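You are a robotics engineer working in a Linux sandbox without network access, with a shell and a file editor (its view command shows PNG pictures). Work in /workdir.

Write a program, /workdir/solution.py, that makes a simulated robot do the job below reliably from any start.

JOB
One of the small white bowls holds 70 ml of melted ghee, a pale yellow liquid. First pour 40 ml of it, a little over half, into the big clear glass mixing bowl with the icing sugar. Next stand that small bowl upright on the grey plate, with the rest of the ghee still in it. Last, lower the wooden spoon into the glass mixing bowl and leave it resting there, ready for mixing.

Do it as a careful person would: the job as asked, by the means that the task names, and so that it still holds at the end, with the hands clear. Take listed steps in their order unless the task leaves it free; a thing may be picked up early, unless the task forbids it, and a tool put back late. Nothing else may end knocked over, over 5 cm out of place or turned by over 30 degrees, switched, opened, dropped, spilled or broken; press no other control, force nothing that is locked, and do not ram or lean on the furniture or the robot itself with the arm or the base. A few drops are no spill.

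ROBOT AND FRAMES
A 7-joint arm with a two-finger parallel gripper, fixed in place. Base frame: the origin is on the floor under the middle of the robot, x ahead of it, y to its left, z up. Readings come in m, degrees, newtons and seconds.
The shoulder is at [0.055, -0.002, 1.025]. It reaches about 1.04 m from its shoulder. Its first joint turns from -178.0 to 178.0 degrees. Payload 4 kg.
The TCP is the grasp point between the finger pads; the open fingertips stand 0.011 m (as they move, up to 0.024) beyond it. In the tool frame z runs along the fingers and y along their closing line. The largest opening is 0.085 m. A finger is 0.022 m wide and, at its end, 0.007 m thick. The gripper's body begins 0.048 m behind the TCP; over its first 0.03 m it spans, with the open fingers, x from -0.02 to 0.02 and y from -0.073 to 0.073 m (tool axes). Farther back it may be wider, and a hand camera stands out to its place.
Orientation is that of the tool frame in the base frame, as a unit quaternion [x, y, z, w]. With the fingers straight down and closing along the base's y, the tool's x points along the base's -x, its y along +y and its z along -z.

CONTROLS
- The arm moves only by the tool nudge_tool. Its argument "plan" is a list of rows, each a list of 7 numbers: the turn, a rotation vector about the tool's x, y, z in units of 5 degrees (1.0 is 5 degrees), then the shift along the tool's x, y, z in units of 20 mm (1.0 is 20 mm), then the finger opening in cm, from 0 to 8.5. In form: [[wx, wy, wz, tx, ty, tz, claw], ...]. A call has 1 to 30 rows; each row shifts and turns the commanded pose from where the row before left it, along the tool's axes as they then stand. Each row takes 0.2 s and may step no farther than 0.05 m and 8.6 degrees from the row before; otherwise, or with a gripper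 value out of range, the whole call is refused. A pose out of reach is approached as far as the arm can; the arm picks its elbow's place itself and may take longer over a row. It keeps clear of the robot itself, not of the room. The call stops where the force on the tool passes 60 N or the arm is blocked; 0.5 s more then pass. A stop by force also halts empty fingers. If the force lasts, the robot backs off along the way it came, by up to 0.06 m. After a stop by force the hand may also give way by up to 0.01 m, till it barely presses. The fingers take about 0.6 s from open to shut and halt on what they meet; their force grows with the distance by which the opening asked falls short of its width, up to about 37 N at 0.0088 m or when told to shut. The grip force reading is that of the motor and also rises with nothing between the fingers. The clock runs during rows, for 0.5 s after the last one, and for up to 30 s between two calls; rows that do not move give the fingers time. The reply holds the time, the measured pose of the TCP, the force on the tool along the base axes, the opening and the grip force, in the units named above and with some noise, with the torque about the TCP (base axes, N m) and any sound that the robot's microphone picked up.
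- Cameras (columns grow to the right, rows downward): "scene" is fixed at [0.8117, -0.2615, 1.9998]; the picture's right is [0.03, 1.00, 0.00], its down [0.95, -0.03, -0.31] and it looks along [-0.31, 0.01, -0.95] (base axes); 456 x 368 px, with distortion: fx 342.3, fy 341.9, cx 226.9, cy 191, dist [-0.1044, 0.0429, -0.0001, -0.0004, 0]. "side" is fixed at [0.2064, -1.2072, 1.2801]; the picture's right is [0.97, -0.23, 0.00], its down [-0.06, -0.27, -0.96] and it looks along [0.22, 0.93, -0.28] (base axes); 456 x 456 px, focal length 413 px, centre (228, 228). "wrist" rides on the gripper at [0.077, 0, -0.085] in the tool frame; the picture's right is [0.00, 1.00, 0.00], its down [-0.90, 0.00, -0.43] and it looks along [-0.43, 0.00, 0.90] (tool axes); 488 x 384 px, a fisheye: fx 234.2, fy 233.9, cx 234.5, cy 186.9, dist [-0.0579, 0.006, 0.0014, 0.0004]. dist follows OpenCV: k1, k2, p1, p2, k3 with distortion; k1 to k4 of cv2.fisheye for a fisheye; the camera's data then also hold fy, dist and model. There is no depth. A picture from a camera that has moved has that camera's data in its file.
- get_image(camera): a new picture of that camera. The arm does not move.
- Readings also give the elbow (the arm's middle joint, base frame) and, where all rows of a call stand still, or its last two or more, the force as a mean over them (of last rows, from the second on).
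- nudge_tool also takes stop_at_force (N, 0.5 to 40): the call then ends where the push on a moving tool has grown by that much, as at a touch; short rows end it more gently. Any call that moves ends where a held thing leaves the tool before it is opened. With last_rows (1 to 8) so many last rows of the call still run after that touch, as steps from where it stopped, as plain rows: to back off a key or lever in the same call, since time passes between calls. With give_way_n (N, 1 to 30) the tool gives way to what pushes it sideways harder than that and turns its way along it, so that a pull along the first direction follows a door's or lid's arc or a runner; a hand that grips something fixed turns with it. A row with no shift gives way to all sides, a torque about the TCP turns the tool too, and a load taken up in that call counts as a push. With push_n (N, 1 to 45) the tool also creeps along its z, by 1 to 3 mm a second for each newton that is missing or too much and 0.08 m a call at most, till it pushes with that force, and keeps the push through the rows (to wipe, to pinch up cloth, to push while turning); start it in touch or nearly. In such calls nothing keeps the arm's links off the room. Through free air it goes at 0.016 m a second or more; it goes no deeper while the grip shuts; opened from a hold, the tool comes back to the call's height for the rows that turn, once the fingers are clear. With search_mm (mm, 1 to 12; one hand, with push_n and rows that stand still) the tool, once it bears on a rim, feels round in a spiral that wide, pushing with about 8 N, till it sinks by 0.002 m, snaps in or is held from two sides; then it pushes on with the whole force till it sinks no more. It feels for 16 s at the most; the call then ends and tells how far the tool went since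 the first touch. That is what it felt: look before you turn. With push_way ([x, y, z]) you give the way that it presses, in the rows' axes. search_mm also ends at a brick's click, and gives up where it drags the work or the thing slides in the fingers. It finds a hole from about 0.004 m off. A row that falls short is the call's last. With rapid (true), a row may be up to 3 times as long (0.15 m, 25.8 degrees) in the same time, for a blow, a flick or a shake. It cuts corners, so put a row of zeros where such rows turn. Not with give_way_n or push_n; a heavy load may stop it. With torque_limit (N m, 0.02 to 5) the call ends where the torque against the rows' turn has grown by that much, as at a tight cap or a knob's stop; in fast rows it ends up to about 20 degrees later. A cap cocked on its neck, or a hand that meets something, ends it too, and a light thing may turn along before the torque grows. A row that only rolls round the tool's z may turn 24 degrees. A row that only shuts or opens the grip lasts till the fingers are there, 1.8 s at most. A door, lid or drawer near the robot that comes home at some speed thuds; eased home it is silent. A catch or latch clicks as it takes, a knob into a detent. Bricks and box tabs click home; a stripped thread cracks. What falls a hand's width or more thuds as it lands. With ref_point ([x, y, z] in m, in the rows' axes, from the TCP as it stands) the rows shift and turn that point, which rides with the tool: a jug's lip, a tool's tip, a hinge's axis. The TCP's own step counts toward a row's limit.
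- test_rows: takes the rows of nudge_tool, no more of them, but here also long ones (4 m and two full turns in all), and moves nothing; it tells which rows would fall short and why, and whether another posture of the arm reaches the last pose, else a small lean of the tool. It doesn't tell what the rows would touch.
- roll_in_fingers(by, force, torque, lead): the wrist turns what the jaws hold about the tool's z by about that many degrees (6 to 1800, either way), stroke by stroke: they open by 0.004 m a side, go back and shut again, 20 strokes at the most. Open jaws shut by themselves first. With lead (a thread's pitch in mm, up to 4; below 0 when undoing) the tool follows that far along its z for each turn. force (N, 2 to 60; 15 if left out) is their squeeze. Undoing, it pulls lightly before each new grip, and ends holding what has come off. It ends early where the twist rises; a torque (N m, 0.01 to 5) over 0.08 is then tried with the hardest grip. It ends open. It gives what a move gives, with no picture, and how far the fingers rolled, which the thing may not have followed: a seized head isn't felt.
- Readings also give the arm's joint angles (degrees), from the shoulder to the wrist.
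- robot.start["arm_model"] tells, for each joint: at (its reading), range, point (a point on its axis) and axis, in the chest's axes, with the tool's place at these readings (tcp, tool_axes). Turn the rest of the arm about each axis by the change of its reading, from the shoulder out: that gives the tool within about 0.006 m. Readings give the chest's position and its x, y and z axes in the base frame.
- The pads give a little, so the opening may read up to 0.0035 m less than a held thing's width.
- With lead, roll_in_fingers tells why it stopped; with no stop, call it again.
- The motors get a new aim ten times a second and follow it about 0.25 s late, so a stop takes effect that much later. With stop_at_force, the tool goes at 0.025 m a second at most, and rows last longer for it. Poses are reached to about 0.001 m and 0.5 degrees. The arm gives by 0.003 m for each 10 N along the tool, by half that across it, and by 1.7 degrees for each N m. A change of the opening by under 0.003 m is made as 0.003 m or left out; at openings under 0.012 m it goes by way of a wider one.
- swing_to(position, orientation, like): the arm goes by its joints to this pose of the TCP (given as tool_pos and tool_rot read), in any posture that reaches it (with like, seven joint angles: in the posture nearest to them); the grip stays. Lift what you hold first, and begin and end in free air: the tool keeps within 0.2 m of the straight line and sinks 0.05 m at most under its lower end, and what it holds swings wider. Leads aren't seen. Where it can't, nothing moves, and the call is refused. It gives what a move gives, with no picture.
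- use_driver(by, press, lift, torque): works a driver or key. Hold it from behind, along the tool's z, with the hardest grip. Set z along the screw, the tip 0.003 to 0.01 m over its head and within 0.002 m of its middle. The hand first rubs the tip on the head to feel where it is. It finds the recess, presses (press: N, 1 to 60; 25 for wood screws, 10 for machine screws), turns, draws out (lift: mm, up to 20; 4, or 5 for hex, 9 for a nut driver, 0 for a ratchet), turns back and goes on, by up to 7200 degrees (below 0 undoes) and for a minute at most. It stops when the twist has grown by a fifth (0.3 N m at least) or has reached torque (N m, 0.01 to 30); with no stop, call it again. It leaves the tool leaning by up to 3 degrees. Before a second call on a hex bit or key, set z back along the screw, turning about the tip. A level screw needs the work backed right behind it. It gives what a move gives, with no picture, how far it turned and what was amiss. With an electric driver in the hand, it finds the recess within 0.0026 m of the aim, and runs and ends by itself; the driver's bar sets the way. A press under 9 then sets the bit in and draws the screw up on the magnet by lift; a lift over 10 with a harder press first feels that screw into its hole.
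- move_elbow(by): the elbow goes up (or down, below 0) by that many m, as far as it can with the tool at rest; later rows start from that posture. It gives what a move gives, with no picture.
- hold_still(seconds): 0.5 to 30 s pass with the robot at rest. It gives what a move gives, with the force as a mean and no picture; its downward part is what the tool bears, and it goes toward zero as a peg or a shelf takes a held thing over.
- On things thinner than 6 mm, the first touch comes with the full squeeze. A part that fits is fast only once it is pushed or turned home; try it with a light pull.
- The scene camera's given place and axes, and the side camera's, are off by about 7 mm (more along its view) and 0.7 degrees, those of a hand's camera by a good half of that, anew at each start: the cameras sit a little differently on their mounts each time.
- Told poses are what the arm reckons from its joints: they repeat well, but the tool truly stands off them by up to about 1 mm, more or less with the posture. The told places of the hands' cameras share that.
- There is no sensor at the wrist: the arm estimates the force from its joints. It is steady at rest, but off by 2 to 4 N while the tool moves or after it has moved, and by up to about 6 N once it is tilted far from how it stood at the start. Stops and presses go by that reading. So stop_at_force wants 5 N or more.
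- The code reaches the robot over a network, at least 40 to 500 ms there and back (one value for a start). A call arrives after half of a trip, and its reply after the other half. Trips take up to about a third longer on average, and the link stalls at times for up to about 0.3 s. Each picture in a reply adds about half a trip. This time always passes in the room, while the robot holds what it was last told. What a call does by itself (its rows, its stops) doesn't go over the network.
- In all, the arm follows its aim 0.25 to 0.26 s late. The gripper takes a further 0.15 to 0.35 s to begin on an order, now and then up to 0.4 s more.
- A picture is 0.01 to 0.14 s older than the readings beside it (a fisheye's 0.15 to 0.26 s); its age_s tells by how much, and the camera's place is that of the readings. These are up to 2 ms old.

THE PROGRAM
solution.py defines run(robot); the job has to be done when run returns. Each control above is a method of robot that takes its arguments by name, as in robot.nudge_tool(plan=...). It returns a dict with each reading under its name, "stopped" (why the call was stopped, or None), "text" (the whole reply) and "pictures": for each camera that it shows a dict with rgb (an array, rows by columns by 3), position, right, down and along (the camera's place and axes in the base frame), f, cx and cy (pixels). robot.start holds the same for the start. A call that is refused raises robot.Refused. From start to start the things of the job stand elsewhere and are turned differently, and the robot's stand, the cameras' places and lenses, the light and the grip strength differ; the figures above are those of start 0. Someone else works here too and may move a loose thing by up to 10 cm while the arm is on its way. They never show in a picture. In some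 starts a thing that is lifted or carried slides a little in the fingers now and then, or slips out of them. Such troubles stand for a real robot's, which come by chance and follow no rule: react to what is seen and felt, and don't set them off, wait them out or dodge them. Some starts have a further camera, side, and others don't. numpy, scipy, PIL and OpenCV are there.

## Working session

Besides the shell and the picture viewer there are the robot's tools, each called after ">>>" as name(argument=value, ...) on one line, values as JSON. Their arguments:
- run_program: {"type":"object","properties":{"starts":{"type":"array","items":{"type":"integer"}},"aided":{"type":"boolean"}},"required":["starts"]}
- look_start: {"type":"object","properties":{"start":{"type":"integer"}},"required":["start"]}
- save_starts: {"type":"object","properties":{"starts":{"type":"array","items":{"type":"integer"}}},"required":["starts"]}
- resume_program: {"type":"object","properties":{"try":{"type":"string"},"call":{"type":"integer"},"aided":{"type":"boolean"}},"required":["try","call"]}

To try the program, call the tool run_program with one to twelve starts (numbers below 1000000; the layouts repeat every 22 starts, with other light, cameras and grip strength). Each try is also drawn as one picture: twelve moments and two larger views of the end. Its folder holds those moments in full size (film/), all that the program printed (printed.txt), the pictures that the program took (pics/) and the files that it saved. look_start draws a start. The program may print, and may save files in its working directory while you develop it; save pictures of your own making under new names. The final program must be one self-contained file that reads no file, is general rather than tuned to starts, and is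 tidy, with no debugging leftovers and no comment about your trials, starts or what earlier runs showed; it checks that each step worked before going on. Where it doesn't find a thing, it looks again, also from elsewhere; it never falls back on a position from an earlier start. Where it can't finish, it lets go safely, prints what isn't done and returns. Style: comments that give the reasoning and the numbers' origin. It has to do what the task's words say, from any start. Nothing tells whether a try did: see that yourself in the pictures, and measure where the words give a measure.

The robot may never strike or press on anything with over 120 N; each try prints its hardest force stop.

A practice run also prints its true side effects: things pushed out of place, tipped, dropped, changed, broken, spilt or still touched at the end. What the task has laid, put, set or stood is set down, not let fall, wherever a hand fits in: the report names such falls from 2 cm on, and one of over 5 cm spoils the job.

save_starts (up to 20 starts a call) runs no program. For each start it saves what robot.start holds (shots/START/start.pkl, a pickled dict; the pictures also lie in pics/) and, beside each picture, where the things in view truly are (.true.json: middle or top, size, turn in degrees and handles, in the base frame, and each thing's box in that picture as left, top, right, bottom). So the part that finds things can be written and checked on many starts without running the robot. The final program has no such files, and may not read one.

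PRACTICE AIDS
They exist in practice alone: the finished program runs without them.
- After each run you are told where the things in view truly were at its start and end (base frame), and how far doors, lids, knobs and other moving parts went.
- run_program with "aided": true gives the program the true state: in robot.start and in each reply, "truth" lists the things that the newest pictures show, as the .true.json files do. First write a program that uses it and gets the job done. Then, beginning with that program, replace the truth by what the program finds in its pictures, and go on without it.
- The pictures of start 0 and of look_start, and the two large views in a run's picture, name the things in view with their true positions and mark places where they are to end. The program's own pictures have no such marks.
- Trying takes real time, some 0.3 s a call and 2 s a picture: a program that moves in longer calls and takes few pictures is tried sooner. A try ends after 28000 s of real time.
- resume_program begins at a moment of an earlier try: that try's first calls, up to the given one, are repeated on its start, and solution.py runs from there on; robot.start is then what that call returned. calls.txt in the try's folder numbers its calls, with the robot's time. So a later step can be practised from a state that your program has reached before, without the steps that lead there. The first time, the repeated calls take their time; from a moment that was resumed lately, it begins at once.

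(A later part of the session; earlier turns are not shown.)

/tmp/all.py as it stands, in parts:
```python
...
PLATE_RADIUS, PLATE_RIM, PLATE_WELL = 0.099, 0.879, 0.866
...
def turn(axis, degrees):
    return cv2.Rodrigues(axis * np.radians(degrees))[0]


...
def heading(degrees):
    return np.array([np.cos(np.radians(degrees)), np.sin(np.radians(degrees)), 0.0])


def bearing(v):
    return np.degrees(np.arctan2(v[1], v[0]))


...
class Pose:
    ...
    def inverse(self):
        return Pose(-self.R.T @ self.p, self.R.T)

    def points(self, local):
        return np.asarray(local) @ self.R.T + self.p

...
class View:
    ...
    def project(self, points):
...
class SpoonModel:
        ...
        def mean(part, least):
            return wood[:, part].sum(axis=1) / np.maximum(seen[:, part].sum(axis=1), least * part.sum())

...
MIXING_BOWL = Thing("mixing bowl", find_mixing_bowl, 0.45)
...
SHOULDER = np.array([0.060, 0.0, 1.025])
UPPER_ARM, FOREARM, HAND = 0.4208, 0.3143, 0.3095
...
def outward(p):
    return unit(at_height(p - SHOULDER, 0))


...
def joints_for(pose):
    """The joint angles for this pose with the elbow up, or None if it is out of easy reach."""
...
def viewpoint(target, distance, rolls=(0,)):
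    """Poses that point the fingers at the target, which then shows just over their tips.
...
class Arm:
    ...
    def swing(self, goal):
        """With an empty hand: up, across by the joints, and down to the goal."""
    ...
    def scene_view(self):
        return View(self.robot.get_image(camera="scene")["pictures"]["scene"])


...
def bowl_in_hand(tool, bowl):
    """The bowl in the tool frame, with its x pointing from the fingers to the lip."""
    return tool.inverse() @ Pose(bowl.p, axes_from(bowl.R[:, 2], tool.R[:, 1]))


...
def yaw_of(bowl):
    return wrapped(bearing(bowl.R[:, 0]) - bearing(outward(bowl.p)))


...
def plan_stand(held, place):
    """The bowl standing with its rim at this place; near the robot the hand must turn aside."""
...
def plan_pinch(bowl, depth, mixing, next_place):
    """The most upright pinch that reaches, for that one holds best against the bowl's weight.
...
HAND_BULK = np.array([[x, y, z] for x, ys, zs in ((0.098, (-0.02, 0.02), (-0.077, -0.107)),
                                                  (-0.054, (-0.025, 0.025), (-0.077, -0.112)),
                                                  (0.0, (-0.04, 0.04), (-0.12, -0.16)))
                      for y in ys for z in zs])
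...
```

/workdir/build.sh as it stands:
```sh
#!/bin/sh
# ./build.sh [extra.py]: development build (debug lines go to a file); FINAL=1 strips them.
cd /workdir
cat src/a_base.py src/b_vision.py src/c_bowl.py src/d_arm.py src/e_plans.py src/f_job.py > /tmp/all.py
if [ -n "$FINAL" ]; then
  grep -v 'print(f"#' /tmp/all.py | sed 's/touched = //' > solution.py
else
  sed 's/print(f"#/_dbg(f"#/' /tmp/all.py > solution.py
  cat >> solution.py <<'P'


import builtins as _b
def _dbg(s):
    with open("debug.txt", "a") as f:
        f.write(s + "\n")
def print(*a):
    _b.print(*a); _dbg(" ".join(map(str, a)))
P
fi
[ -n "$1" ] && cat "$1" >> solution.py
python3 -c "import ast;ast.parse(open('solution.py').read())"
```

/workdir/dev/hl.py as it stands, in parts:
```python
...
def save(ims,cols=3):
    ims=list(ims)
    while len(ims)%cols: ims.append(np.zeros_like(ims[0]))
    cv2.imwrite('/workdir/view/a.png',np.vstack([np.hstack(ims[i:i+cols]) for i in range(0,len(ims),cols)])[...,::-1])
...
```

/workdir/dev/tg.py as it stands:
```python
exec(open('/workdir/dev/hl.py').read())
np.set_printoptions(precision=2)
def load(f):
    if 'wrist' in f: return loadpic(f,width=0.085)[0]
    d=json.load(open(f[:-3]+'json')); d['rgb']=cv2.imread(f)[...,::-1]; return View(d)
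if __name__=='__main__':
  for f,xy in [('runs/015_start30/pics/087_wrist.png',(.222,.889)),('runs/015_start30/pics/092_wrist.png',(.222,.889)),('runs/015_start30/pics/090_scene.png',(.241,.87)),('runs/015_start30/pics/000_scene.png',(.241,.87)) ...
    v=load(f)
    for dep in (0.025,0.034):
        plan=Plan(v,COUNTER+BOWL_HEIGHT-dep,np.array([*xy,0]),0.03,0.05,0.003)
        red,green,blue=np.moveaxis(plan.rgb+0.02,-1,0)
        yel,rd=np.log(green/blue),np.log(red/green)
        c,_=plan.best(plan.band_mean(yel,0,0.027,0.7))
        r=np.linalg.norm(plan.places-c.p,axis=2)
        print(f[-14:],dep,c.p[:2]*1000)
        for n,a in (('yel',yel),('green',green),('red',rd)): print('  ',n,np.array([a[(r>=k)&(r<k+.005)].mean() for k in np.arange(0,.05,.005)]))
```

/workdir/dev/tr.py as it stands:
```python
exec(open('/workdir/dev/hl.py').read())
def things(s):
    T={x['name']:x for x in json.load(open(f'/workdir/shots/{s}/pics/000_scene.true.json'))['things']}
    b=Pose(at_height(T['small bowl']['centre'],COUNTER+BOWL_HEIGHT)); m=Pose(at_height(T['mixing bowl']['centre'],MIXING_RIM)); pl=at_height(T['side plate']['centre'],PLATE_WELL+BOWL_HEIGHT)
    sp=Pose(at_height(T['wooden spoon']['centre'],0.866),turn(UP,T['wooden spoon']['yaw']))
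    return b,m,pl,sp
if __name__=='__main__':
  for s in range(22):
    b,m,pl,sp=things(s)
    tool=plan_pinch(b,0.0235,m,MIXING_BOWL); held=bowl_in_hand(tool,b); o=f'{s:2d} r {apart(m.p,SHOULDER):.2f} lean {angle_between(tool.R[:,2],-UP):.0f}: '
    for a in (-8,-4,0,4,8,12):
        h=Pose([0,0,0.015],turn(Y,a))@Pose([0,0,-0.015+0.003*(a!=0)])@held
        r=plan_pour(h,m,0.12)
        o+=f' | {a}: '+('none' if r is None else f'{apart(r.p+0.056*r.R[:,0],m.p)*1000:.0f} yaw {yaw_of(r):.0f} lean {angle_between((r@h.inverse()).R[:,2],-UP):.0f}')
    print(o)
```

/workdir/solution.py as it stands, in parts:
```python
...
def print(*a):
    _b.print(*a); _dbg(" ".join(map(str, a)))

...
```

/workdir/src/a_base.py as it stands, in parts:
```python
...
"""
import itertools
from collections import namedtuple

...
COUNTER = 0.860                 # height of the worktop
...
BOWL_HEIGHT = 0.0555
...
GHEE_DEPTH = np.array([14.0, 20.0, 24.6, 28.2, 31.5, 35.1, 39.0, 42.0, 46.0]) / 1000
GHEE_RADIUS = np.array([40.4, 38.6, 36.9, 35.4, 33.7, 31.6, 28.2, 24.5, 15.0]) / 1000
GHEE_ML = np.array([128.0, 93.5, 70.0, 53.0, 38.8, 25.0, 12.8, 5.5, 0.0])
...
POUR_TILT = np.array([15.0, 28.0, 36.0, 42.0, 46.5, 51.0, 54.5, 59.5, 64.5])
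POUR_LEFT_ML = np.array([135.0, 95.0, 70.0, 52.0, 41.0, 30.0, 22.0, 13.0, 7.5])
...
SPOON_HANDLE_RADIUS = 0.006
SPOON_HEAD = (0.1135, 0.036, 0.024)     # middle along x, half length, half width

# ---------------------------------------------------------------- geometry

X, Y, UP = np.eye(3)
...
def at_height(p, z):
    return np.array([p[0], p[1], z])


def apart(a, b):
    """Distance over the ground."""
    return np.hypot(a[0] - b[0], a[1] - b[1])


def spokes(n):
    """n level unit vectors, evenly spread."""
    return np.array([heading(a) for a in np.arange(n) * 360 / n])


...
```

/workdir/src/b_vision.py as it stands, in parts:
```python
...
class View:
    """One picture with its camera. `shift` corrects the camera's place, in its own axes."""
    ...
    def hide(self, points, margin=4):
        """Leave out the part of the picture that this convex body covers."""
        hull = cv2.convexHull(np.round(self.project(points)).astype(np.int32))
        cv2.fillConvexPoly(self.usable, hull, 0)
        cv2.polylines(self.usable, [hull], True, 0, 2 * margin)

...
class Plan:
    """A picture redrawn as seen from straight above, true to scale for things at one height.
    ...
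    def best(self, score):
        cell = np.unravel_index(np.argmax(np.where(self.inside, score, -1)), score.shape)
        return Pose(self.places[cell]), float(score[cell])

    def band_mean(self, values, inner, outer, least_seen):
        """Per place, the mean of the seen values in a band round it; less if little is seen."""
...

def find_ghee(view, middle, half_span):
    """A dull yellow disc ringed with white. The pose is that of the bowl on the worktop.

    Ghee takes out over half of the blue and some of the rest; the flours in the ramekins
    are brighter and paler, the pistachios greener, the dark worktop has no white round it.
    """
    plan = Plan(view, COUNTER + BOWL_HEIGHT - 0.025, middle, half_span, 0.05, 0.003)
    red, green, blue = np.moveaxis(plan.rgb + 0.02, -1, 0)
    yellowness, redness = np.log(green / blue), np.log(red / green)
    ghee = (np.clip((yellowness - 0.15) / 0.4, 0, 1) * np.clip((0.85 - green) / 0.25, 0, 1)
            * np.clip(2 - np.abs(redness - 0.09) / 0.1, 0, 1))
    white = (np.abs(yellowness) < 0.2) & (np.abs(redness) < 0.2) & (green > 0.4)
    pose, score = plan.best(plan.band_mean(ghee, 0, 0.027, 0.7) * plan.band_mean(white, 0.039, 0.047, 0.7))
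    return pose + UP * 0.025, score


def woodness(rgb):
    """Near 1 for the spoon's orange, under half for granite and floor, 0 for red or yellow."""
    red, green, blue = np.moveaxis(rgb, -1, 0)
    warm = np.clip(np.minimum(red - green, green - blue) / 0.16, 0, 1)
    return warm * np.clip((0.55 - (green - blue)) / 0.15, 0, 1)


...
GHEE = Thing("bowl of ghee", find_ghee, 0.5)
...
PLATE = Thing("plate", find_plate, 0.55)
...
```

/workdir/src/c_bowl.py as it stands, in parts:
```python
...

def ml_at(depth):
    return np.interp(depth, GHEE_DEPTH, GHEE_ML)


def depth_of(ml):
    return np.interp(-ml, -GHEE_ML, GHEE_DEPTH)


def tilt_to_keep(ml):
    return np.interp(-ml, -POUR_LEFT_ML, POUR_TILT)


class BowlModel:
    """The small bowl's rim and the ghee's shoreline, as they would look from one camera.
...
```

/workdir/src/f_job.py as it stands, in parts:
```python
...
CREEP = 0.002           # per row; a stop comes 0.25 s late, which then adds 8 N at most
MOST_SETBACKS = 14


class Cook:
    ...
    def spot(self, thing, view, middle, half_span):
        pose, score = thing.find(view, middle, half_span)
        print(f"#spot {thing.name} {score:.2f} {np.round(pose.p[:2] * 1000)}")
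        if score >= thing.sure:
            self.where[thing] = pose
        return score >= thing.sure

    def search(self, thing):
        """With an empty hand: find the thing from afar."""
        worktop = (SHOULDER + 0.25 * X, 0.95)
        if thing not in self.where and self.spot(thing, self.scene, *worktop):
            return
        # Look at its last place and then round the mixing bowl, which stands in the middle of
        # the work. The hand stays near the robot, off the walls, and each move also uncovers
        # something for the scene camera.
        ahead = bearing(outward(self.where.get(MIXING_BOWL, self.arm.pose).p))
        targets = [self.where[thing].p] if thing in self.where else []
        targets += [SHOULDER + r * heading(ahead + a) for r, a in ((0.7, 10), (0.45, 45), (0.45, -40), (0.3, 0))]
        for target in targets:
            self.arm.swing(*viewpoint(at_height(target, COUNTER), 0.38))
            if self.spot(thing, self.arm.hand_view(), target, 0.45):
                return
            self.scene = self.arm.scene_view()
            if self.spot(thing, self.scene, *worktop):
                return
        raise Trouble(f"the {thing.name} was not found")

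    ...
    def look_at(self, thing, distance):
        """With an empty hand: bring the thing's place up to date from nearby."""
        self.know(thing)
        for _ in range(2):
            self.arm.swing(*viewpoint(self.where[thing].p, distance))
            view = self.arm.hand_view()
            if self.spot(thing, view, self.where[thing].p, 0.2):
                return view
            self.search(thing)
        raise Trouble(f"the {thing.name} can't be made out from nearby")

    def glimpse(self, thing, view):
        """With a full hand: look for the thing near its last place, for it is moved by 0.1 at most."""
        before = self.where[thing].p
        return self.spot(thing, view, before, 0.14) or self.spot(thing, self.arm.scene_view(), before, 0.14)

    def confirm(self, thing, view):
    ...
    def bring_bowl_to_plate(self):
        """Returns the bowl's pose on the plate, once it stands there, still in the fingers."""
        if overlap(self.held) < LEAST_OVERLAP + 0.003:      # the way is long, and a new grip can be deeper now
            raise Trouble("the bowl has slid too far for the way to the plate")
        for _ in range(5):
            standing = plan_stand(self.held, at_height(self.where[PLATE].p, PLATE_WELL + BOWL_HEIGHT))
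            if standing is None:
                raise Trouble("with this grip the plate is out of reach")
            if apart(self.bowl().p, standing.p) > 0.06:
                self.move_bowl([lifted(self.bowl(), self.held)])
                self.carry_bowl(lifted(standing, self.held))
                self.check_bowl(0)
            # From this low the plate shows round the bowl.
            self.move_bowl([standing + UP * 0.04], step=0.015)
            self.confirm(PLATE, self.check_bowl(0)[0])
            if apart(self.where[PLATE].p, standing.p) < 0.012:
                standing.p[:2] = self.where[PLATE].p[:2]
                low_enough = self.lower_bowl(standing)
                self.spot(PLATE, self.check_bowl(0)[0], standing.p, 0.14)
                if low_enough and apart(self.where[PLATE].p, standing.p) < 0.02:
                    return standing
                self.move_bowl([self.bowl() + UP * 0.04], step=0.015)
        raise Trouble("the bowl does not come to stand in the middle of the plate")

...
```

```bash
cd /workdir; python - <<'EOF'
import re
def sub(f,a,b):
    s=open(f).read(); assert s.count(a)==1,(f,a,s.count(a)); open(f,'w').write(s.replace(a,b))
fn='''def ml_at(depth):
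    return np.interp(depth, GHEE_DEPTH, GHEE_ML)


def depth_of(ml):
    return np.interp(-ml, -GHEE_ML, GHEE_DEPTH)


def tilt_to_keep(ml):
    return np.interp(-ml, -POUR_LEFT_ML, POUR_TILT)


'''
sub('src/c_bowl.py',fn,'')
sub('src/a_base.py','''SPOON_HEAD = (0.1135, 0.036, 0.024)     # middle along x, half length, half width

''','''SPOON_HEAD = (0.1135, 0.036, 0.024)     # middle along x, half length, half width


'''+fn)
old=open('src/b_vision.py').read()
a=old.index('def find_ghee'); b=old.index('def woodness')
new='''def find_ghee(view, middle, half_span, ml):
    """A dull yellow disc ringed with white. The pose is that of the bowl on the worktop.

    70 ml of ghee take out about half of the blue and some of the rest; less of it is paler
    in step with its thickness. The flours in the ramekins are brighter, the pistachios
    greener, and the dark worktop has no white round it.
    """
    depth = depth_of(ml)
    tint = (GHEE_DEPTH[-1] - depth) / (GHEE_DEPTH[-1] - depth_of(70))
    plan = Plan(view, COUNTER + BOWL_HEIGHT - depth, middle, half_span, 0.05, 0.003)
    red, green, blue = np.moveaxis(plan.rgb + 0.02, -1, 0)
    yellowness, redness = np.log(green / blue), np.log(red / green)
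    ghee = (np.clip((yellowness / tint - 0.15) / 0.4, 0, 1) * np.clip((0.85 - green) / 0.25, 0, 1)
            * np.clip(2 - np.abs(redness / tint - 0.09) / 0.1, 0, 1))
    white = (np.abs(yellowness) < 0.2) & (np.abs(redness) < 0.2) & (green > 0.4)
    disc = plan.band_mean(ghee, 0, np.interp(depth, GHEE_DEPTH, GHEE_RADIUS) - 0.01, 0.7)
    pose, score = plan.best(disc * plan.band_mean(white, 0.039, 0.047, 0.7))
    return pose + UP * depth, score


'''
open('src/b_vision.py','w').write(old[:a]+new+old[b:])
EOF
cat > dev/tg2.py <<'EOF'
exec(open('/workdir/dev/tg.py').read().split("if __name__")[0])
import os
def false_best(v,ml,xy,span=0.95,mid=None):
    v.hide(np.array([xy[0],xy[1],0.9155])+np.vstack([0.06*spokes(24),0.05*spokes(12)-UP*BOWL_HEIGHT]),2)
    return find_ghee(v,SHOULDER+.25*X if mid is None else mid,span,ml)
if sys.argv[1]=='shots':
  o=[]
  for s in range(60):
    d=pickle.load(open(f'/workdir/shots/{s}/start.pkl','rb')); T={x['name']:x for x in json.load(open(f'/workdir/shots/{s}/pics/000_scene.true.json'))['things']}
    v=View(d['pictures']['scene']); c=T['small bowl']['centre']
    p,sc=find_ghee(v,SHOULDER+.25*X,.95,70)
    r=[false_best(v,ml,p.p if apart(p.p,c)<.05 else c) for ml in (70,30,20)]
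    o.append(f'{s:2d} {sc:.2f} e{apart(p.p,c)*1000:4.0f} false '+' '.join(f'{x[1]:.2f}' for x in r))
  for i in range(20): print(' || '.join(o[i::20]))
else:
  for run,xy,rng in (('015_start30',(.225,.889),(87,125)),('015_start28',(.83,-.221),(70,135))):
    for f in sorted(glob.glob(f'/workdir/runs/{run}/pics/*.png')):
        n=int(os.path.basename(f)[:3])
        if not rng[0]<=n<=rng[1] or 'side' in f: continue
        v=load(f); mid=np.array([*xy,0]); span=.45 if 'wrist' in f else .7
        p,sc=find_ghee(v,mid,span,30); q,fs=false_best(v,30,p.p if apart(p.p,xy)<.05 else xy,span,mid)
        print(run,f[-13:],f'{sc:.2f} e{apart(p.p,xy)*1000:.0f} false {fs:.2f}',q.p[:2])
EOF
python dev/tg2.py shots & python dev/tg2.py runs > /tmp/r.txt; wait; cat /tmp/r.txt
```

```text
 0 0.36 e 214 false 0.36 0.67 0.72 || 20 0.99 e   1 false 0.38 0.87 0.87 || 40 0.96 e  22 false 0.37 0.88 0.90
 1 0.97 e  20 false 0.30 0.74 0.70 || 21 0.22 e 197 false 0.22 0.50 0.67 || 41 0.98 e  25 false 0.38 0.91 0.90
 2 0.96 e  16 false 0.31 0.64 0.69 || 22 0.94 e  17 false 0.28 0.54 0.63 || 42 0.99 e  21 false 0.34 0.78 0.73
 3 0.57 e  23 false 0.35 0.86 0.89 || 23 0.93 e  11 false 0.23 0.62 0.68 || 43 0.93 e  30 false 0.29 0.73 0.76
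 4 0.95 e   4 false 0.35 0.77 0.81 || 24 0.97 e   7 false 0.32 0.71 0.81 || 44 0.99 e  12 false 0.27 0.62 0.69
 5 0.97 e   4 false 0.22 0.59 0.66 || 25 1.00 e  13 false 0.45 0.89 0.90 || 45 0.29 e 224 false 0.29 0.71 0.79
 6 0.91 e   7 false 0.34 0.71 0.74 || 26 0.99 e  17 false 0.40 0.80 0.83 || 46 0.33 e 137 false 0.33 0.69 0.80
 7 0.98 e   5 false 0.34 0.63 0.78 || 27 0.90 e  12 false 0.20 0.51 0.56 || 47 0.94 e   8 false 0.29 0.57 0.62
 8 0.94 e  17 false 0.32 0.69 0.83 || 28 0.89 e  17 false 0.19 0.55 0.67 || 48 0.96 e   4 false 0.30 0.61 0.62
 9 0.96 e  26 false 0.36 0.75 0.76 || 29 0.35 e 208 false 0.35 0.71 0.78 || 49 0.90 e   8 false 0.32 0.68 0.69
10 0.83 e  18 false 0.23 0.55 0.59 || 30 0.99 e  25 false 0.26 0.64 0.68 || 50 0.32 e 190 false 0.33 0.72 0.79
11 0.92 e  12 false 0.36 0.73 0.82 || 31 0.95 e  11 false 0.30 0.69 0.70 || 51 0.95 e   1 false 0.34 0.68 0.75
12 0.99 e   9 false 0.25 0.64 0.68 || 32 0.91 e  10 false 0.21 0.55 0.61 || 52 0.98 e   7 false 0.25 0.55 0.60
13 0.88 e   5 false 0.28 0.62 0.68 || 33 0.91 e   4 false 0.28 0.65 0.65 || 53 0.93 e  24 false 0.39 0.78 0.80
14 0.59 e   4 false 0.24 0.52 0.66 || 34 1.00 e   4 false 0.38 0.73 0.73 || 54 0.94 e  16 false 0.26 0.60 0.63
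15 0.30 e 227 false 0.30 0.70 0.76 || 35 0.88 e   9 false 0.24 0.64 0.77 || 55 0.90 e  12 false 0.25 0.62 0.66
16 0.31 e 237 false 0.31 0.61 0.70 || 36 0.99 e  23 false 0.30 0.63 0.72 || 56 0.98 e  11 false 0.29 0.65 0.68
17 0.85 e  24 false 0.30 0.47 0.45 || 37 0.55 e  38 false 0.37 0.81 0.80 || 57 0.96 e   8 false 0.22 0.59 0.66
18 0.95 e   7 false 0.24 0.57 0.64 || 38 0.85 e  22 false 0.26 0.64 0.70 || 58 0.90 e  13 false 0.38 0.89 0.92
19 0.96 e   8 false 0.24 0.59 0.65 || 39 1.00 e  11 false 0.37 0.80 0.83 || 59 0.96 e  19 false 0.34 0.77 0.76
015_start30 087_wrist.png 0.96 e3 false 0.39 [0.04 0.84]
015_start30 089_wrist.png 0.96 e3 false 0.43 [0.05 0.73]
015_start30 090_scene.png 0.98 e23 false 0.65 [0.03 0.82]
015_start30 092_wrist.png 0.64 e3 false 0.47 [0.02 0.86]
015_start30 093_scene.png 0.99 e23 false 0.63 [0.03 0.82]
015_start30 101_wrist.png 0.05 e336 false 0.05 [0.05 0.6 ]
015_start30 104_wrist.png 0.96 e3 false 0.40 [0.04 0.84]
015_start30 106_wrist.png 0.94 e3 false 0.47 [0.05 0.73]
015_start30 107_scene.png 0.99 e23 false 0.64 [0.03 0.82]
015_start30 109_wrist.png 0.65 e3 false 0.47 [0.02 0.86]
015_start30 110_scene.png 0.98 e23 false 0.64 [0.03 0.82]
015_start30 118_wrist.png 0.05 e339 false 0.05 [0.05 0.6 ]
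015_start30 120_wrist.png 0.94 e3 false 0.41 [0.04 0.84]
015_start30 123_wrist.png 0.96 e4 false 0.44 [0.05 0.73]
015_start30 124_scene.png 0.99 e23 false 0.63 [0.03 0.82]
015_start28 072_wrist.png 0.20 e232 false 0.20 [ 0.69 -0.04]
015_start28 074_wrist.png 0.96 e11 false 0.44 [ 0.8  -0.04]
015_start28 077_wrist.png 0.95 e11 false 0.42 [ 0.8  -0.04]
015_start28 079_wrist.png 0.94 e11 false 0.37 [ 0.81 -0.03]
015_start28 080_scene.png 0.90 e11 false 0.54 [ 0.78 -0.02]
015_start28 082_wrist.png 0.89 e13 false 0.42 [ 0.81 -0.02]
015_start28 083_scene.png 0.91 e11 false 0.54 [ 0.78 -0.02]
015_start28 085_wrist.png 0.74 e18 false 0.40 [ 0.81 -0.05]
015_start28 086_scene.png 0.90 e11 false 0.53 [ 0.78 -0.02]
015_start28 088_wrist.png 0.30 e192 false 0.30 [ 0.82 -0.03]
015_start28 089_scene.png 0.91 e11 false 0.56 [ 0.78 -0.02]
015_start28 091_wrist.png 0.36 e198 false 0.36 [ 0.82 -0.02]
015_start28 092_scene.png 0.91 e11 false 0.54 [ 0.78 -0.02]
015_start28 097_wrist.png 0.18 e236 false 0.18 [ 0.69 -0.03]
015_start28 100_wrist.png 0.97 e11 false 0.44 [ 0.67 -0.06]
015_start28 102_wrist.png 0.96 e11 false 0.42 [ 0.8  -0.04]
015_start28 104_wrist.png 0.94 e11 false 0.35 [ 0.81 -0.04]
015_start28 105_scene.png 0.90 e11 false 0.54 [ 0.78 -0.02]
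015_start28 107_wrist.png 0.88 e13 false 0.36 [ 0.81 -0.02]
015_start28 108_scene.png 0.91 e11 false 0.54 [ 0.78 -0.02]
015_start28 110_wrist.png 0.73 e18 false 0.38 [ 0.81 -0.05]
015_start28 111_scene.png 0.91 e11 false 0.54 [ 0.78 -0.02]
015_start28 113_wrist.png 0.37 e192 false 0.37 [ 0.82 -0.03]
015_start28 114_scene.png 0.91 e11 false 0.56 [ 0.78 -0.02]
015_start28 116_wrist.png 0.33 e198 false 0.33 [ 0.82 -0.02]
015_start28 117_scene.png 0.91 e11 false 0.54 [ 0.78 -0.02]
015_start28 122_wrist.png 0.17 e229 false 0.17 [ 0.69 -0.04]
015_start28 125_wrist.png 0.93 e11 false 0.39 [ 0.67 -0.06]
015_start28 127_wrist.png 0.99 e8 false 0.43 [ 0.68 -0.05]
015_start28 129_wrist.png 0.97 e11 false 0.46 [ 0.67 -0.06]
015_start28 131_wrist.png 0.97 e11 false 0.45 [ 0.67 -0.06]
015_start28 133_wrist.png 0.83 e8 false 0.36 [ 0.8  -0.04]
```

```bash
cd /workdir; cat > dev/tg3.py <<'EOF'
exec(open('/workdir/dev/tg2.py').read().split("if sys.argv")[0])
ims=[]
def prof(v,p,ml):
    plan=Plan(v,COUNTER+BOWL_HEIGHT-depth_of(ml),p.p,0.02,0.05,0.003)
    red,green,blue=np.moveaxis(plan.rgb+0.02,-1,0); yel,rd=np.log(green/blue),np.log(red/green)
    r=np.linalg.norm(plan.places[...,:2]-p.p[:2],axis=2)
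    for n,a in (('yel',yel),('green',green),('red',rd)): print('  ',n,np.array([a[(r>=k)&(r<k+.005)].mean() for k in np.arange(0,.06,.005)]),'sd %.3f'%a[r<.02].std())
    ims.append(cv2.resize(np.clip(plan.rgb*220,0,255).astype(np.uint8),(240,240),interpolation=cv2.INTER_NEAREST))
for s in (25,41,58,20,3,17):
    d=pickle.load(open(f'/workdir/shots/{s}/start.pkl','rb')); v=View(d['pictures']['scene'])
    p,sc=find_ghee(v,SHOULDER+.25*X,.95,70); print(s,'true'); prof(v,p,70)
    q,fs=false_best(v,30,p.p); print(s,'false',fs); prof(v,q,30)
save(ims,6)
EOF
python dev/tg3.py
```

```text
25 true
   yel [ 0.72  0.73  0.73  0.7   0.65  0.56  0.42  0.2   0.05  0.02 -0.02 -0.07] sd 0.046
   green [0.43 0.43 0.44 0.44 0.45 0.44 0.44 0.54 0.76 0.77 0.7  0.64] sd 0.024
   red [0.11 0.12 0.11 0.11 0.1  0.08 0.05 0.03 0.01 0.02 0.15 0.31] sd 0.009
25 false 0.8937069177627563
   yel [ 0.34  0.34  0.35  0.34  0.34  0.34  0.27  0.12 -0.03 -0.04 -0.02 -0.01] sd 0.014
   green [0.67 0.64 0.62 0.6  0.56 0.5  0.41 0.43 0.44 0.45 0.48 0.49] sd 0.042
   red [ 0.07  0.08  0.08  0.08  0.08  0.08  0.07  0.03 -0.01 -0.01 -0.   -0.  ] sd 0.007
41 true
   yel [ 0.7   0.69  0.67  0.65  0.59  0.49  0.34  0.14  0.04  0.01 -0.01 -0.01] sd 0.036
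   green [0.45 0.45 0.45 0.45 0.46 0.45 0.46 0.59 0.73 0.76 0.79 0.8 ] sd 0.022
   red [ 0.11  0.1   0.1   0.09  0.09  0.06  0.04  0.01  0.    0.   -0.   -0.  ] sd 0.007
41 false 0.9084069132804871
   yel [ 0.3   0.32  0.32  0.32  0.31  0.28  0.23  0.13  0.01 -0.06 -0.06 -0.03] sd 0.012
   green [0.67 0.64 0.63 0.6  0.56 0.54 0.53 0.57 0.58 0.58 0.63 0.67] sd 0.036
   red [ 0.07  0.07  0.07  0.07  0.07  0.07  0.06  0.03 -0.   -0.03 -0.02 -0.01] sd 0.005
58 true
   yel [ 0.69  0.72  0.7   0.65  0.54  0.43  0.31  0.19  0.06  0.01 -0.   -0.01] sd 0.063
   green [0.49 0.48 0.47 0.47 0.47 0.47 0.49 0.53 0.71 0.79 0.77 0.75] sd 0.033
   red [ 0.1   0.09  0.09  0.08  0.06  0.04  0.02  0.01 -0.   -0.01 -0.01 -0.02] sd 0.016
58 false 0.8912346959114075
   yel [ 0.3   0.31  0.32  0.32  0.31  0.29  0.24  0.14 -0.   -0.09 -0.1  -0.05] sd 0.023
   green [0.61 0.61 0.6  0.59 0.57 0.54 0.53 0.57 0.61 0.53 0.56 0.61] sd 0.029
   red [ 0.08  0.07  0.07  0.06  0.06  0.05  0.05  0.03 -0.02 -0.06 -0.06 -0.03] sd 0.011
20 true
   yel [ 0.68  0.67  0.67  0.66  0.6   0.51  0.36  0.15  0.03 -0.   -0.02 -0.02] sd 0.043
   green [0.46 0.46 0.46 0.46 0.47 0.46 0.46 0.57 0.77 0.8  0.81 0.81] sd 0.028
   red [ 0.09  0.09  0.08  0.08  0.07  0.05  0.02 -0.   -0.01 -0.02 -0.02 -0.02] sd 0.011
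20 false 0.874572217464447
   yel [ 0.31  0.32  0.32  0.32  0.32  0.3   0.25  0.12 -0.02 -0.08 -0.05 -0.04] sd 0.013
   green [0.68 0.66 0.63 0.6  0.56 0.54 0.53 0.59 0.63 0.6  0.67 0.7 ] sd 0.039
   red [ 0.05  0.06  0.06  0.05  0.05  0.05  0.04  0.01 -0.03 -0.05 -0.04 -0.03] sd 0.009
3 true
   yel [ 0.62  0.56  0.51  0.44  0.33  0.21  0.14  0.09  0.06  0.03  0.   -0.03] sd 0.128
   green [0.59 0.6  0.59 0.59 0.61 0.64 0.69 0.78 0.8  0.81 0.83 0.84] sd 0.074
   red [ 0.07  0.07  0.07  0.05  0.03  0.02  0.01 -0.   -0.   -0.    0.02  0.08] sd 0.018
3 false 0.8573333621025085
   yel [ 0.32  0.32  0.31  0.3   0.3   0.26  0.22  0.13  0.02 -0.07 -0.09 -0.06] sd 0.019
   green [0.65 0.63 0.62 0.6  0.57 0.56 0.57 0.62 0.65 0.61 0.62 0.67] sd 0.038
   red [ 0.05  0.05  0.06  0.05  0.05  0.05  0.04  0.02 -0.01 -0.05 -0.06 -0.04] sd 0.008
17 true
   yel [ 0.54  0.55  0.55  0.54  0.5   0.44  0.32  0.15  0.06  0.03 -0.02 -0.05] sd 0.022
   green [0.59 0.59 0.59 0.6  0.61 0.6  0.6  0.75 0.91 0.89 0.83 0.83] sd 0.020
   red [0.13 0.13 0.13 0.12 0.11 0.09 0.07 0.04 0.03 0.06 0.21 0.28] sd 0.007
17 false 0.4700121581554413
   yel [0.35 0.37 0.37 0.34 0.26 0.17 0.1  0.05 0.03 0.02 0.01 0.01] sd 0.062
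   green [0.5  0.48 0.47 0.48 0.52 0.59 0.68 0.81 0.91 0.93 0.94 0.96] sd 0.030
   red [-0.04 -0.04 -0.04 -0.03 -0.01  0.    0.02  0.03  0.03  0.03  0.02  0.02] sd 0.015
```

View /workdir/view/a.png

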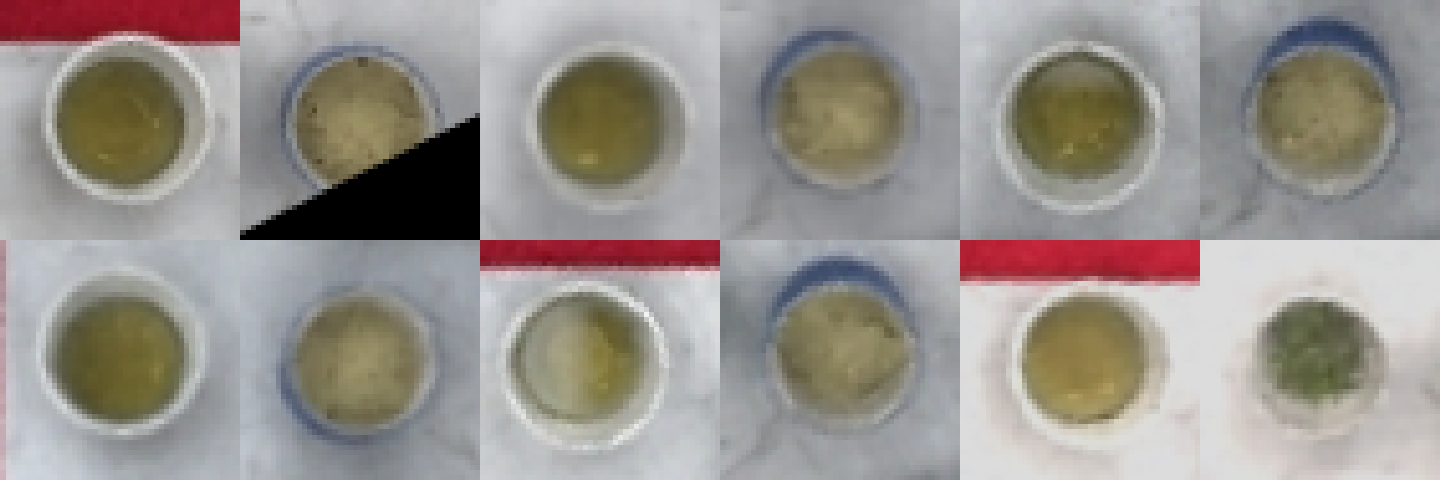

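```bash
cd /workdir; python - <<'EOF'
old=open('src/b_vision.py').read()
a=old.index('def find_ghee'); b=old.index('def woodness')
new='''def find_ghee(view, middle, half_span, ml):
    """A dull yellow disc ringed with white. The pose is that of the bowl on the worktop.

    70 ml of ghee take out about half of the blue and a third of the green; less of it is
    paler in step with its thickness. The flour in a ramekin is as bright as its rim, the
    pistachios are greener, and the dark worktop has no white round it.
    """
    depth = depth_of(ml)
    tint = (GHEE_DEPTH[-1] - depth) / (GHEE_DEPTH[-1] - depth_of(70))
    plan = Plan(view, COUNTER + BOWL_HEIGHT - depth, middle, half_span, 0.05, 0.003)
    red, green, blue = np.moveaxis(plan.rgb + 0.02, -1, 0)
    yellowness, redness = np.log(green / blue), np.log(red / green)
    ghee = np.clip((yellowness / tint - 0.15) / 0.4, 0, 1) * np.clip(2 - np.abs(redness / tint - 0.09) / 0.1, 0, 1)
    white = (np.abs(yellowness) < 0.2) & (np.abs(redness) < 0.2) & (green > 0.4)
    disc, ring = (0, np.interp(depth, GHEE_DEPTH, GHEE_RADIUS) - 0.01), (0.039, 0.047)
    darker = plan.band_mean(np.log(green), *ring, 0.1) - plan.band_mean(np.log(green), *disc, 0.1)
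    pose, score = plan.best(plan.band_mean(ghee, *disc, 0.7) * plan.band_mean(white, *ring, 0.7)
                            * np.clip(0.25 + darker / tint / 0.4, 0, 1))
    return pose + UP * depth, score


'''
open('src/b_vision.py','w').write(old[:a]+new+old[b:])
EOF
python dev/tg2.py shots & python dev/tg2.py runs > /tmp/r.txt; wait; cat /tmp/r.txt | cut -c10-60 | paste - - -
```

```text
 0 0.18 e 303 false 0.18 0.49 0.71 || 20 0.99 e   1 false 0.17 0.61 0.96 || 40 0.96 e  22 false 0.20 0.47 0.80
 1 0.97 e  20 false 0.22 0.60 0.68 || 21 0.17 e 500 false 0.17 0.42 0.61 || 41 0.99 e  25 false 0.19 0.53 0.92
 2 0.96 e  16 false 0.18 0.68 1.00 || 22 0.95 e  17 false 0.18 0.40 0.51 || 42 0.99 e  21 false 0.23 0.46 0.57
 3 0.58 e  27 false 0.20 0.46 0.63 || 23 0.93 e  11 false 0.20 0.45 0.66 || 43 0.93 e  30 false 0.18 0.50 0.67
 4 0.95 e   4 false 0.20 0.62 0.78 || 24 0.97 e   7 false 0.20 0.62 0.97 || 44 0.99 e  12 false 0.13 0.47 0.68
 5 0.98 e   4 false 0.24 0.37 0.71 || 25 1.00 e  13 false 0.25 0.73 0.94 || 45 0.16 e 717 false 0.15 0.41 0.66
 6 0.92 e   7 false 0.20 0.50 0.84 || 26 0.99 e  17 false 0.23 0.60 0.94 || 46 0.16 e 708 false 0.16 0.45 0.80
 7 0.98 e   5 false 0.15 0.52 0.72 || 27 0.90 e  12 false 0.21 0.39 0.54 || 47 0.95 e   9 false 0.17 0.48 0.70
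 8 0.94 e  17 false 0.16 0.64 0.97 || 28 0.91 e  16 false 0.25 0.44 0.53 || 48 0.97 e   4 false 0.24 0.76 0.94
 9 0.96 e  26 false 0.23 0.46 0.64 || 29 0.20 e 205 false 0.20 0.60 0.87 || 49 0.90 e   8 false 0.15 0.53 0.84
10 0.83 e  18 false 0.24 0.37 0.62 || 30 0.99 e  25 false 0.17 0.35 0.42 || 50 0.17 e 182 false 0.17 0.54 0.74
11 0.92 e  12 false 0.20 0.62 0.97 || 31 0.95 e  11 false 0.22 0.34 0.47 || 51 0.95 e   1 false 0.17 0.49 0.70
12 0.99 e   9 false 0.21 0.33 0.47 || 32 0.91 e  10 false 0.24 0.39 0.63 || 52 0.99 e   7 false 0.21 0.42 0.48
13 0.88 e   5 false 0.17 0.41 0.59 || 33 0.91 e   4 false 0.20 0.33 0.54 || 53 0.93 e  24 false 0.17 0.55 0.78
14 0.64 e   4 false 0.24 0.46 0.83 || 34 1.00 e   4 false 0.25 0.72 0.98 || 54 0.94 e  16 false 0.16 0.36 0.52
15 0.16 e 713 false 0.16 0.47 0.67 || 35 0.88 e   9 false 0.19 0.42 0.48 || 55 0.90 e  12 false 0.19 0.47 0.67
16 0.19 e 307 false 0.20 0.52 0.65 || 36 0.99 e  23 false 0.21 0.63 0.98 || 56 0.98 e  11 false 0.21 0.35 0.44
17 0.91 e  24 false 0.30 0.56 0.79 || 37 0.58 e  41 false 0.17 0.45 0.63 || 57 0.97 e   8 false 0.18 0.31 0.47
18 0.95 e   7 false 0.21 0.39 0.55 || 38 0.86 e  22 false 0.14 0.34 0.46 || 58 0.91 e  13 false 0.19 0.39 0.62
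19 0.97 e   8 false 0.20 0.32 0.44 || 39 1.00 e  11 false 0.24 0.69 0.99 || 59 0.97 e  19 false 0.17 0.37 0.46
30 087_wrist.png 1.00 e0 false 0.41 [0.05 0.84]	30 089_wrist.png 1.00 e0 false 0.51 [0.05 0.72]	30 090_scene.png 0.99 e23 false 0.35 [0.06 0.81]
30 092_wrist.png 0.68 e4 false 0.52 [0.03 0.86]	30 093_scene.png 1.00 e23 false 0.35 [0.06 0.81]	30 101_wrist.png 0.08 e573 false 0.08 [0.67 0.52]
30 104_wrist.png 1.00 e0 false 0.42 [0.05 0.84]	30 106_wrist.png 1.00 e3 false 0.56 [0.05 0.73]	30 107_scene.png 1.00 e23 false 0.35 [0.06 0.81]
30 109_wrist.png 0.69 e4 false 0.49 [0.03 0.86]	30 110_scene.png 0.99 e21 false 0.36 [0.06 0.81]	30 118_wrist.png 0.10 e569 false 0.10 [0.66 0.53]
30 120_wrist.png 1.00 e0 false 0.42 [0.05 0.84]	30 123_wrist.png 1.00 e3 false 0.54 [0.05 0.73]	30 124_scene.png 1.00 e23 false 0.36 [0.06 0.81]
28 072_wrist.png 0.31 e229 false 0.31 [ 0.69 -0.04]	28 074_wrist.png 1.00 e7 false 0.46 [ 0.8  -0.05]	28 077_wrist.png 1.00 e7 false 0.45 [ 0.67 -0.06]
28 079_wrist.png 1.00 e9 false 0.44 [ 0.82 -0.03]	28 080_scene.png 0.95 e12 false 0.43 [ 0.94 -0.23]	28 082_wrist.png 0.92 e12 false 0.39 [ 0.82 -0.04]
28 083_scene.png 0.96 e12 false 0.43 [ 0.94 -0.23]	28 085_wrist.png 0.76 e18 false 0.54 [ 0.81 -0.05]	28 086_scene.png 0.95 e12 false 0.43 [ 0.94 -0.23]
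28 088_wrist.png 0.25 e192 false 0.25 [ 0.82 -0.03]	28 089_scene.png 0.96 e12 false 0.43 [ 0.93 -0.22]	28 091_wrist.png 0.32 e229 false 0.32 [ 0.69 -0.04]
28 092_scene.png 0.96 e12 false 0.43 [ 0.94 -0.23]	28 097_wrist.png 0.26 e230 false 0.26 [ 0.69 -0.04]	28 100_wrist.png 1.00 e7 false 0.48 [ 0.67 -0.06]
28 102_wrist.png 1.00 e7 false 0.46 [ 0.67 -0.06]	28 104_wrist.png 1.00 e9 false 0.40 [ 0.68 -0.06]	28 105_scene.png 0.95 e12 false 0.43 [ 0.94 -0.23]
28 107_wrist.png 0.92 e12 false 0.38 [ 0.82 -0.04]	28 108_scene.png 0.96 e12 false 0.43 [ 0.94 -0.23]	28 110_wrist.png 0.76 e18 false 0.53 [ 0.81 -0.05]
28 111_scene.png 0.96 e12 false 0.43 [ 0.94 -0.23]	28 113_wrist.png 0.26 e198 false 0.26 [ 0.82 -0.02]	28 114_scene.png 0.96 e12 false 0.43 [ 0.94 -0.23]
28 116_wrist.png 0.31 e195 false 0.31 [ 0.82 -0.03]	28 117_scene.png 0.96 e12 false 0.43 [ 0.94 -0.23]	28 122_wrist.png 0.26 e229 false 0.26 [ 0.69 -0.04]
28 125_wrist.png 1.00 e7 false 0.44 [ 0.8  -0.05]	28 127_wrist.png 1.00 e9 false 0.40 [ 0.68 -0.06]	28 129_wrist.png 1.00 e7 false 0.48 [ 0.67 -0.06]
28 131_wrist.png 1.00 e7 false 0.46 [ 0.67 -0.06]	28 133_wrist.png 0.96 e11 false 0.47 [ 0.82 -0.02]	
```

```bash
cd /workdir; cat > dev/ed.py <<'EOF'
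def sub(f,a,b):
    f='/workdir/src/'+f; s=open(f).read(); assert s.count(a)==1,(f,a,s.count(a)); open(f,'w').write(s.replace(a,b))
EOF
python - <<'EOF'
exec(open('/workdir/dev/ed.py').read())
sub('b_vision.py','tint = (GHEE_DEPTH[-1] - depth) / (GHEE_DEPTH[-1] - depth_of(70))','tint = np.interp(ml, [30, 70], [0.6, 1.0])')
sub('b_vision.py','''    70 ml of ghee take out about half of the blue and a third of the green; less of it is
    paler in step with its thickness. The flour in a ramekin is as bright as its rim, the
    pistachios are greener, and the dark worktop has no white round it.
''','''    70 ml of ghee take out two thirds of the blue and a third of the green; 30 ml lie 0.6
    times as thick and are that much paler. The flour in a ramekin is as bright as its rim,
    the pistachios are greener, and the dark worktop has no white round it.
''')
sub('f_job.py','''        pose, score = thing.find(view, middle, half_span)
''','''        content = (self.ml,) if thing == GHEE else ()
        pose, score = thing.find(view, middle, half_span, *content)
''')
sub('f_job.py','''            self.arm.swing(*viewpoint(at_height(target, COUNTER), 0.38))
''','''            with contextlib.suppress(Trouble):      # the robot's own mast may be in the way
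                self.arm.swing(*viewpoint(at_height(target, COUNTER), 0.38))
''')
sub('a_base.py','import itertools\n','import contextlib\nimport itertools\n')
sub('f_job.py','self.where[thing].p, 0.2):','self.where[thing].p, NEARBY):')
sub('f_job.py','''        """With a full hand: look for the thing near its last place, for it is moved by 0.1 at most."""
        before = self.where[thing].p
        return self.spot(thing, view, before, 0.14) or self.spot(thing, self.arm.scene_view(), before, 0.14)
''','''        """With a full hand: look for the thing near its last place, if need be from above."""
        before = self.where[thing]
        if self.spot(thing, view, before.p, NEARBY):
            return True
        found = self.spot(thing, self.arm.scene_view(), before.p, NEARBY)
        if apart(self.where[thing].p, before.p) < SCENE_ERROR:
            self.where[thing] = before
        return found
''')
sub('f_job.py','standing.p, 0.14)\n                if low_enough and apart(self.where[PLATE].p, standing.p) < 0.02:','standing.p, NEARBY)\n                if low_enough and apart(self.where[PLATE].p, standing.p) < 0.015:')
sub('f_job.py','''MOST_SETBACKS = 14
''','''SCENE_ERROR = 0.04      # the scene camera's 0.007 and 0.7 degrees, taken twice
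NEARBY = SCENE_ERROR + 0.10     # for someone may move a thing by up to 0.10
MOST_SETBACKS = 14
''')
sub('f_job.py','LEAST_OVERLAP + 0.003:','LEAST_OVERLAP + 0.002:')
EOF
grep -n "mast\|pole" src/*.py; python dev/mont.py 3 1 shots/30/pics/000_scene.png shots/8/pics/000_side.png shots/0/pics/000_side.png 2>/dev/null || ls shots/30/pics shots/8/pics; ./build.sh
```

```text
src/f_job.py:54:            with contextlib.suppress(Trouble):      # the robot's own mast may be in the way
```

View /workdir/view/a.png

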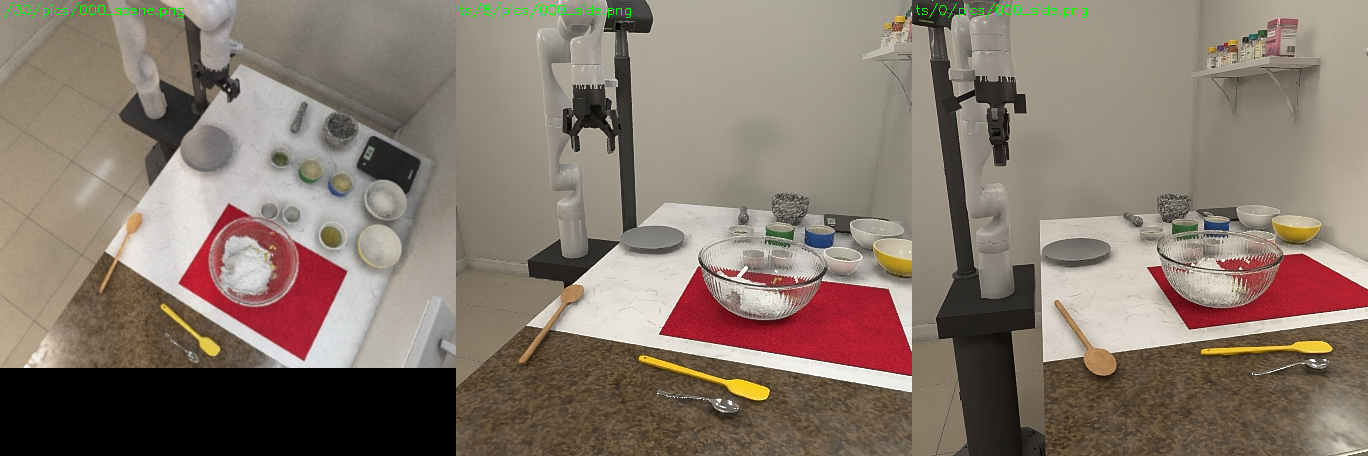

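```bash
cd /workdir; cat > dev/tmast.py <<'EOF'
exec(open('/workdir/dev/tr.py').read().split("if __name__")[0])
np.set_printoptions(precision=3)
def cam(s,c): return View(pickle.load(open(f'/workdir/shots/{s}/start.pkl','rb'))['pictures'][c])
obs=[(cam(30,'scene'),[(201,104),(190,30)]),(cam(8,'side'),[(172,200),(168,70)]),(cam(0,'side'),[(50,240),(32,90)])]
def res(u):
    out=[];k=2
    for v,pts in obs:
        for p in pts:
            out+=list(v.project([u[0],u[1],u[k]])-p);k+=1
    return out
r=least_squares(res,[0,.2,.8,1.2,.8,1.2,.8,1.2]); print(r.x,np.round(r.fun,1))
M=r.x[:2]
def near(pose):
    q=joints_for(pose)
    if q is None: return 9
    up=turn(UP,q[0])@turn(Y,q[1]); el=SHOULDER+UPPER_ARM*up[:,2]; wr=pose.p-HAND*pose.R[:,2]
    pts=np.vstack([np.linspace(el,wr,8),np.linspace(wr,pose.p,8),pose.points(HAND_BULK)])
    return np.linalg.norm(pts[:,:2]-M,axis=1).min()
for s in range(60):
    b,m,pl,sp=things(s)
    if bearing(outward(pl))<40: continue
    tool=plan_pinch(b,0.0235,m,MIXING_BOWL); held=bowl_in_hand(tool,b)
    st=plan_stand(held,pl)
    print(s,s%22,'plate',pl[:2],'yaw %.0f'%yaw_of(st),'stand %.2f'%near(st@held.inverse()),'look %.2f'%near(viewpoint(at_height(pl,PLATE_RIM),0.3)[0]),
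      'lookouts',np.array([near(viewpoint(at_height(SHOULDER+r*heading(bearing(outward(m.p))+a),COUNTER),0.38)[0]) for r,a in ((0.7, 10), (0.45, 45), (0.45, -40), (0.3, 0))]))
EOF
python dev/tmast.py
```

```text
[-0.055  0.156  0.754  1.187  0.93   1.376  0.868  1.327] [ 4.  -0.4  7.2 -0.7 -3.7  0.2 -6.   0.3  1.6 -0.2  0.6 -0.1]
3 3 plate [0.248 0.262] yaw -100 stand 0.13 look 0.18 lookouts [0.19  0.189 0.163 0.171]
4 4 plate [0.292 0.463] yaw -70 stand 0.16 look 0.17 lookouts [0.19  0.192 0.163 0.166]
7 7 plate [0.24  0.497] yaw -70 stand 0.14 look 0.16 lookouts [0.192 0.181 0.166 0.179]
8 8 plate [0.16  0.339] yaw -120 stand 0.04 look 0.15 lookouts [0.16  0.068 0.188 0.177]
18 18 plate [0.288 0.336] yaw -70 stand 0.16 look 0.18 lookouts [0.191 0.187 0.164 0.172]
25 3 plate [0.248 0.262] yaw -100 stand 0.13 look 0.18 lookouts [0.19  0.189 0.163 0.171]
26 4 plate [0.292 0.463] yaw -70 stand 0.16 look 0.17 lookouts [0.19  0.192 0.163 0.166]
29 7 plate [0.24  0.497] yaw -70 stand 0.14 look 0.16 lookouts [0.192 0.181 0.166 0.179]
30 8 plate [0.16  0.339] yaw -120 stand 0.04 look 0.15 lookouts [0.16  0.068 0.188 0.177]
40 18 plate [0.288 0.336] yaw -70 stand 0.16 look 0.18 lookouts [0.191 0.187 0.164 0.172]
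47 3 plate [0.248 0.262] yaw -100 stand 0.13 look 0.18 lookouts [0.19  0.189 0.163 0.171]
48 4 plate [0.292 0.463] yaw -70 stand 0.16 look 0.17 lookouts [0.19  0.192 0.163 0.166]
51 7 plate [0.24  0.497] yaw -70 stand 0.14 look 0.16 lookouts [0.192 0.181 0.166 0.179]
52 8 plate [0.16  0.339] yaw -120 stand 0.04 look 0.15 lookouts [0.16  0.068 0.188 0.177]
```

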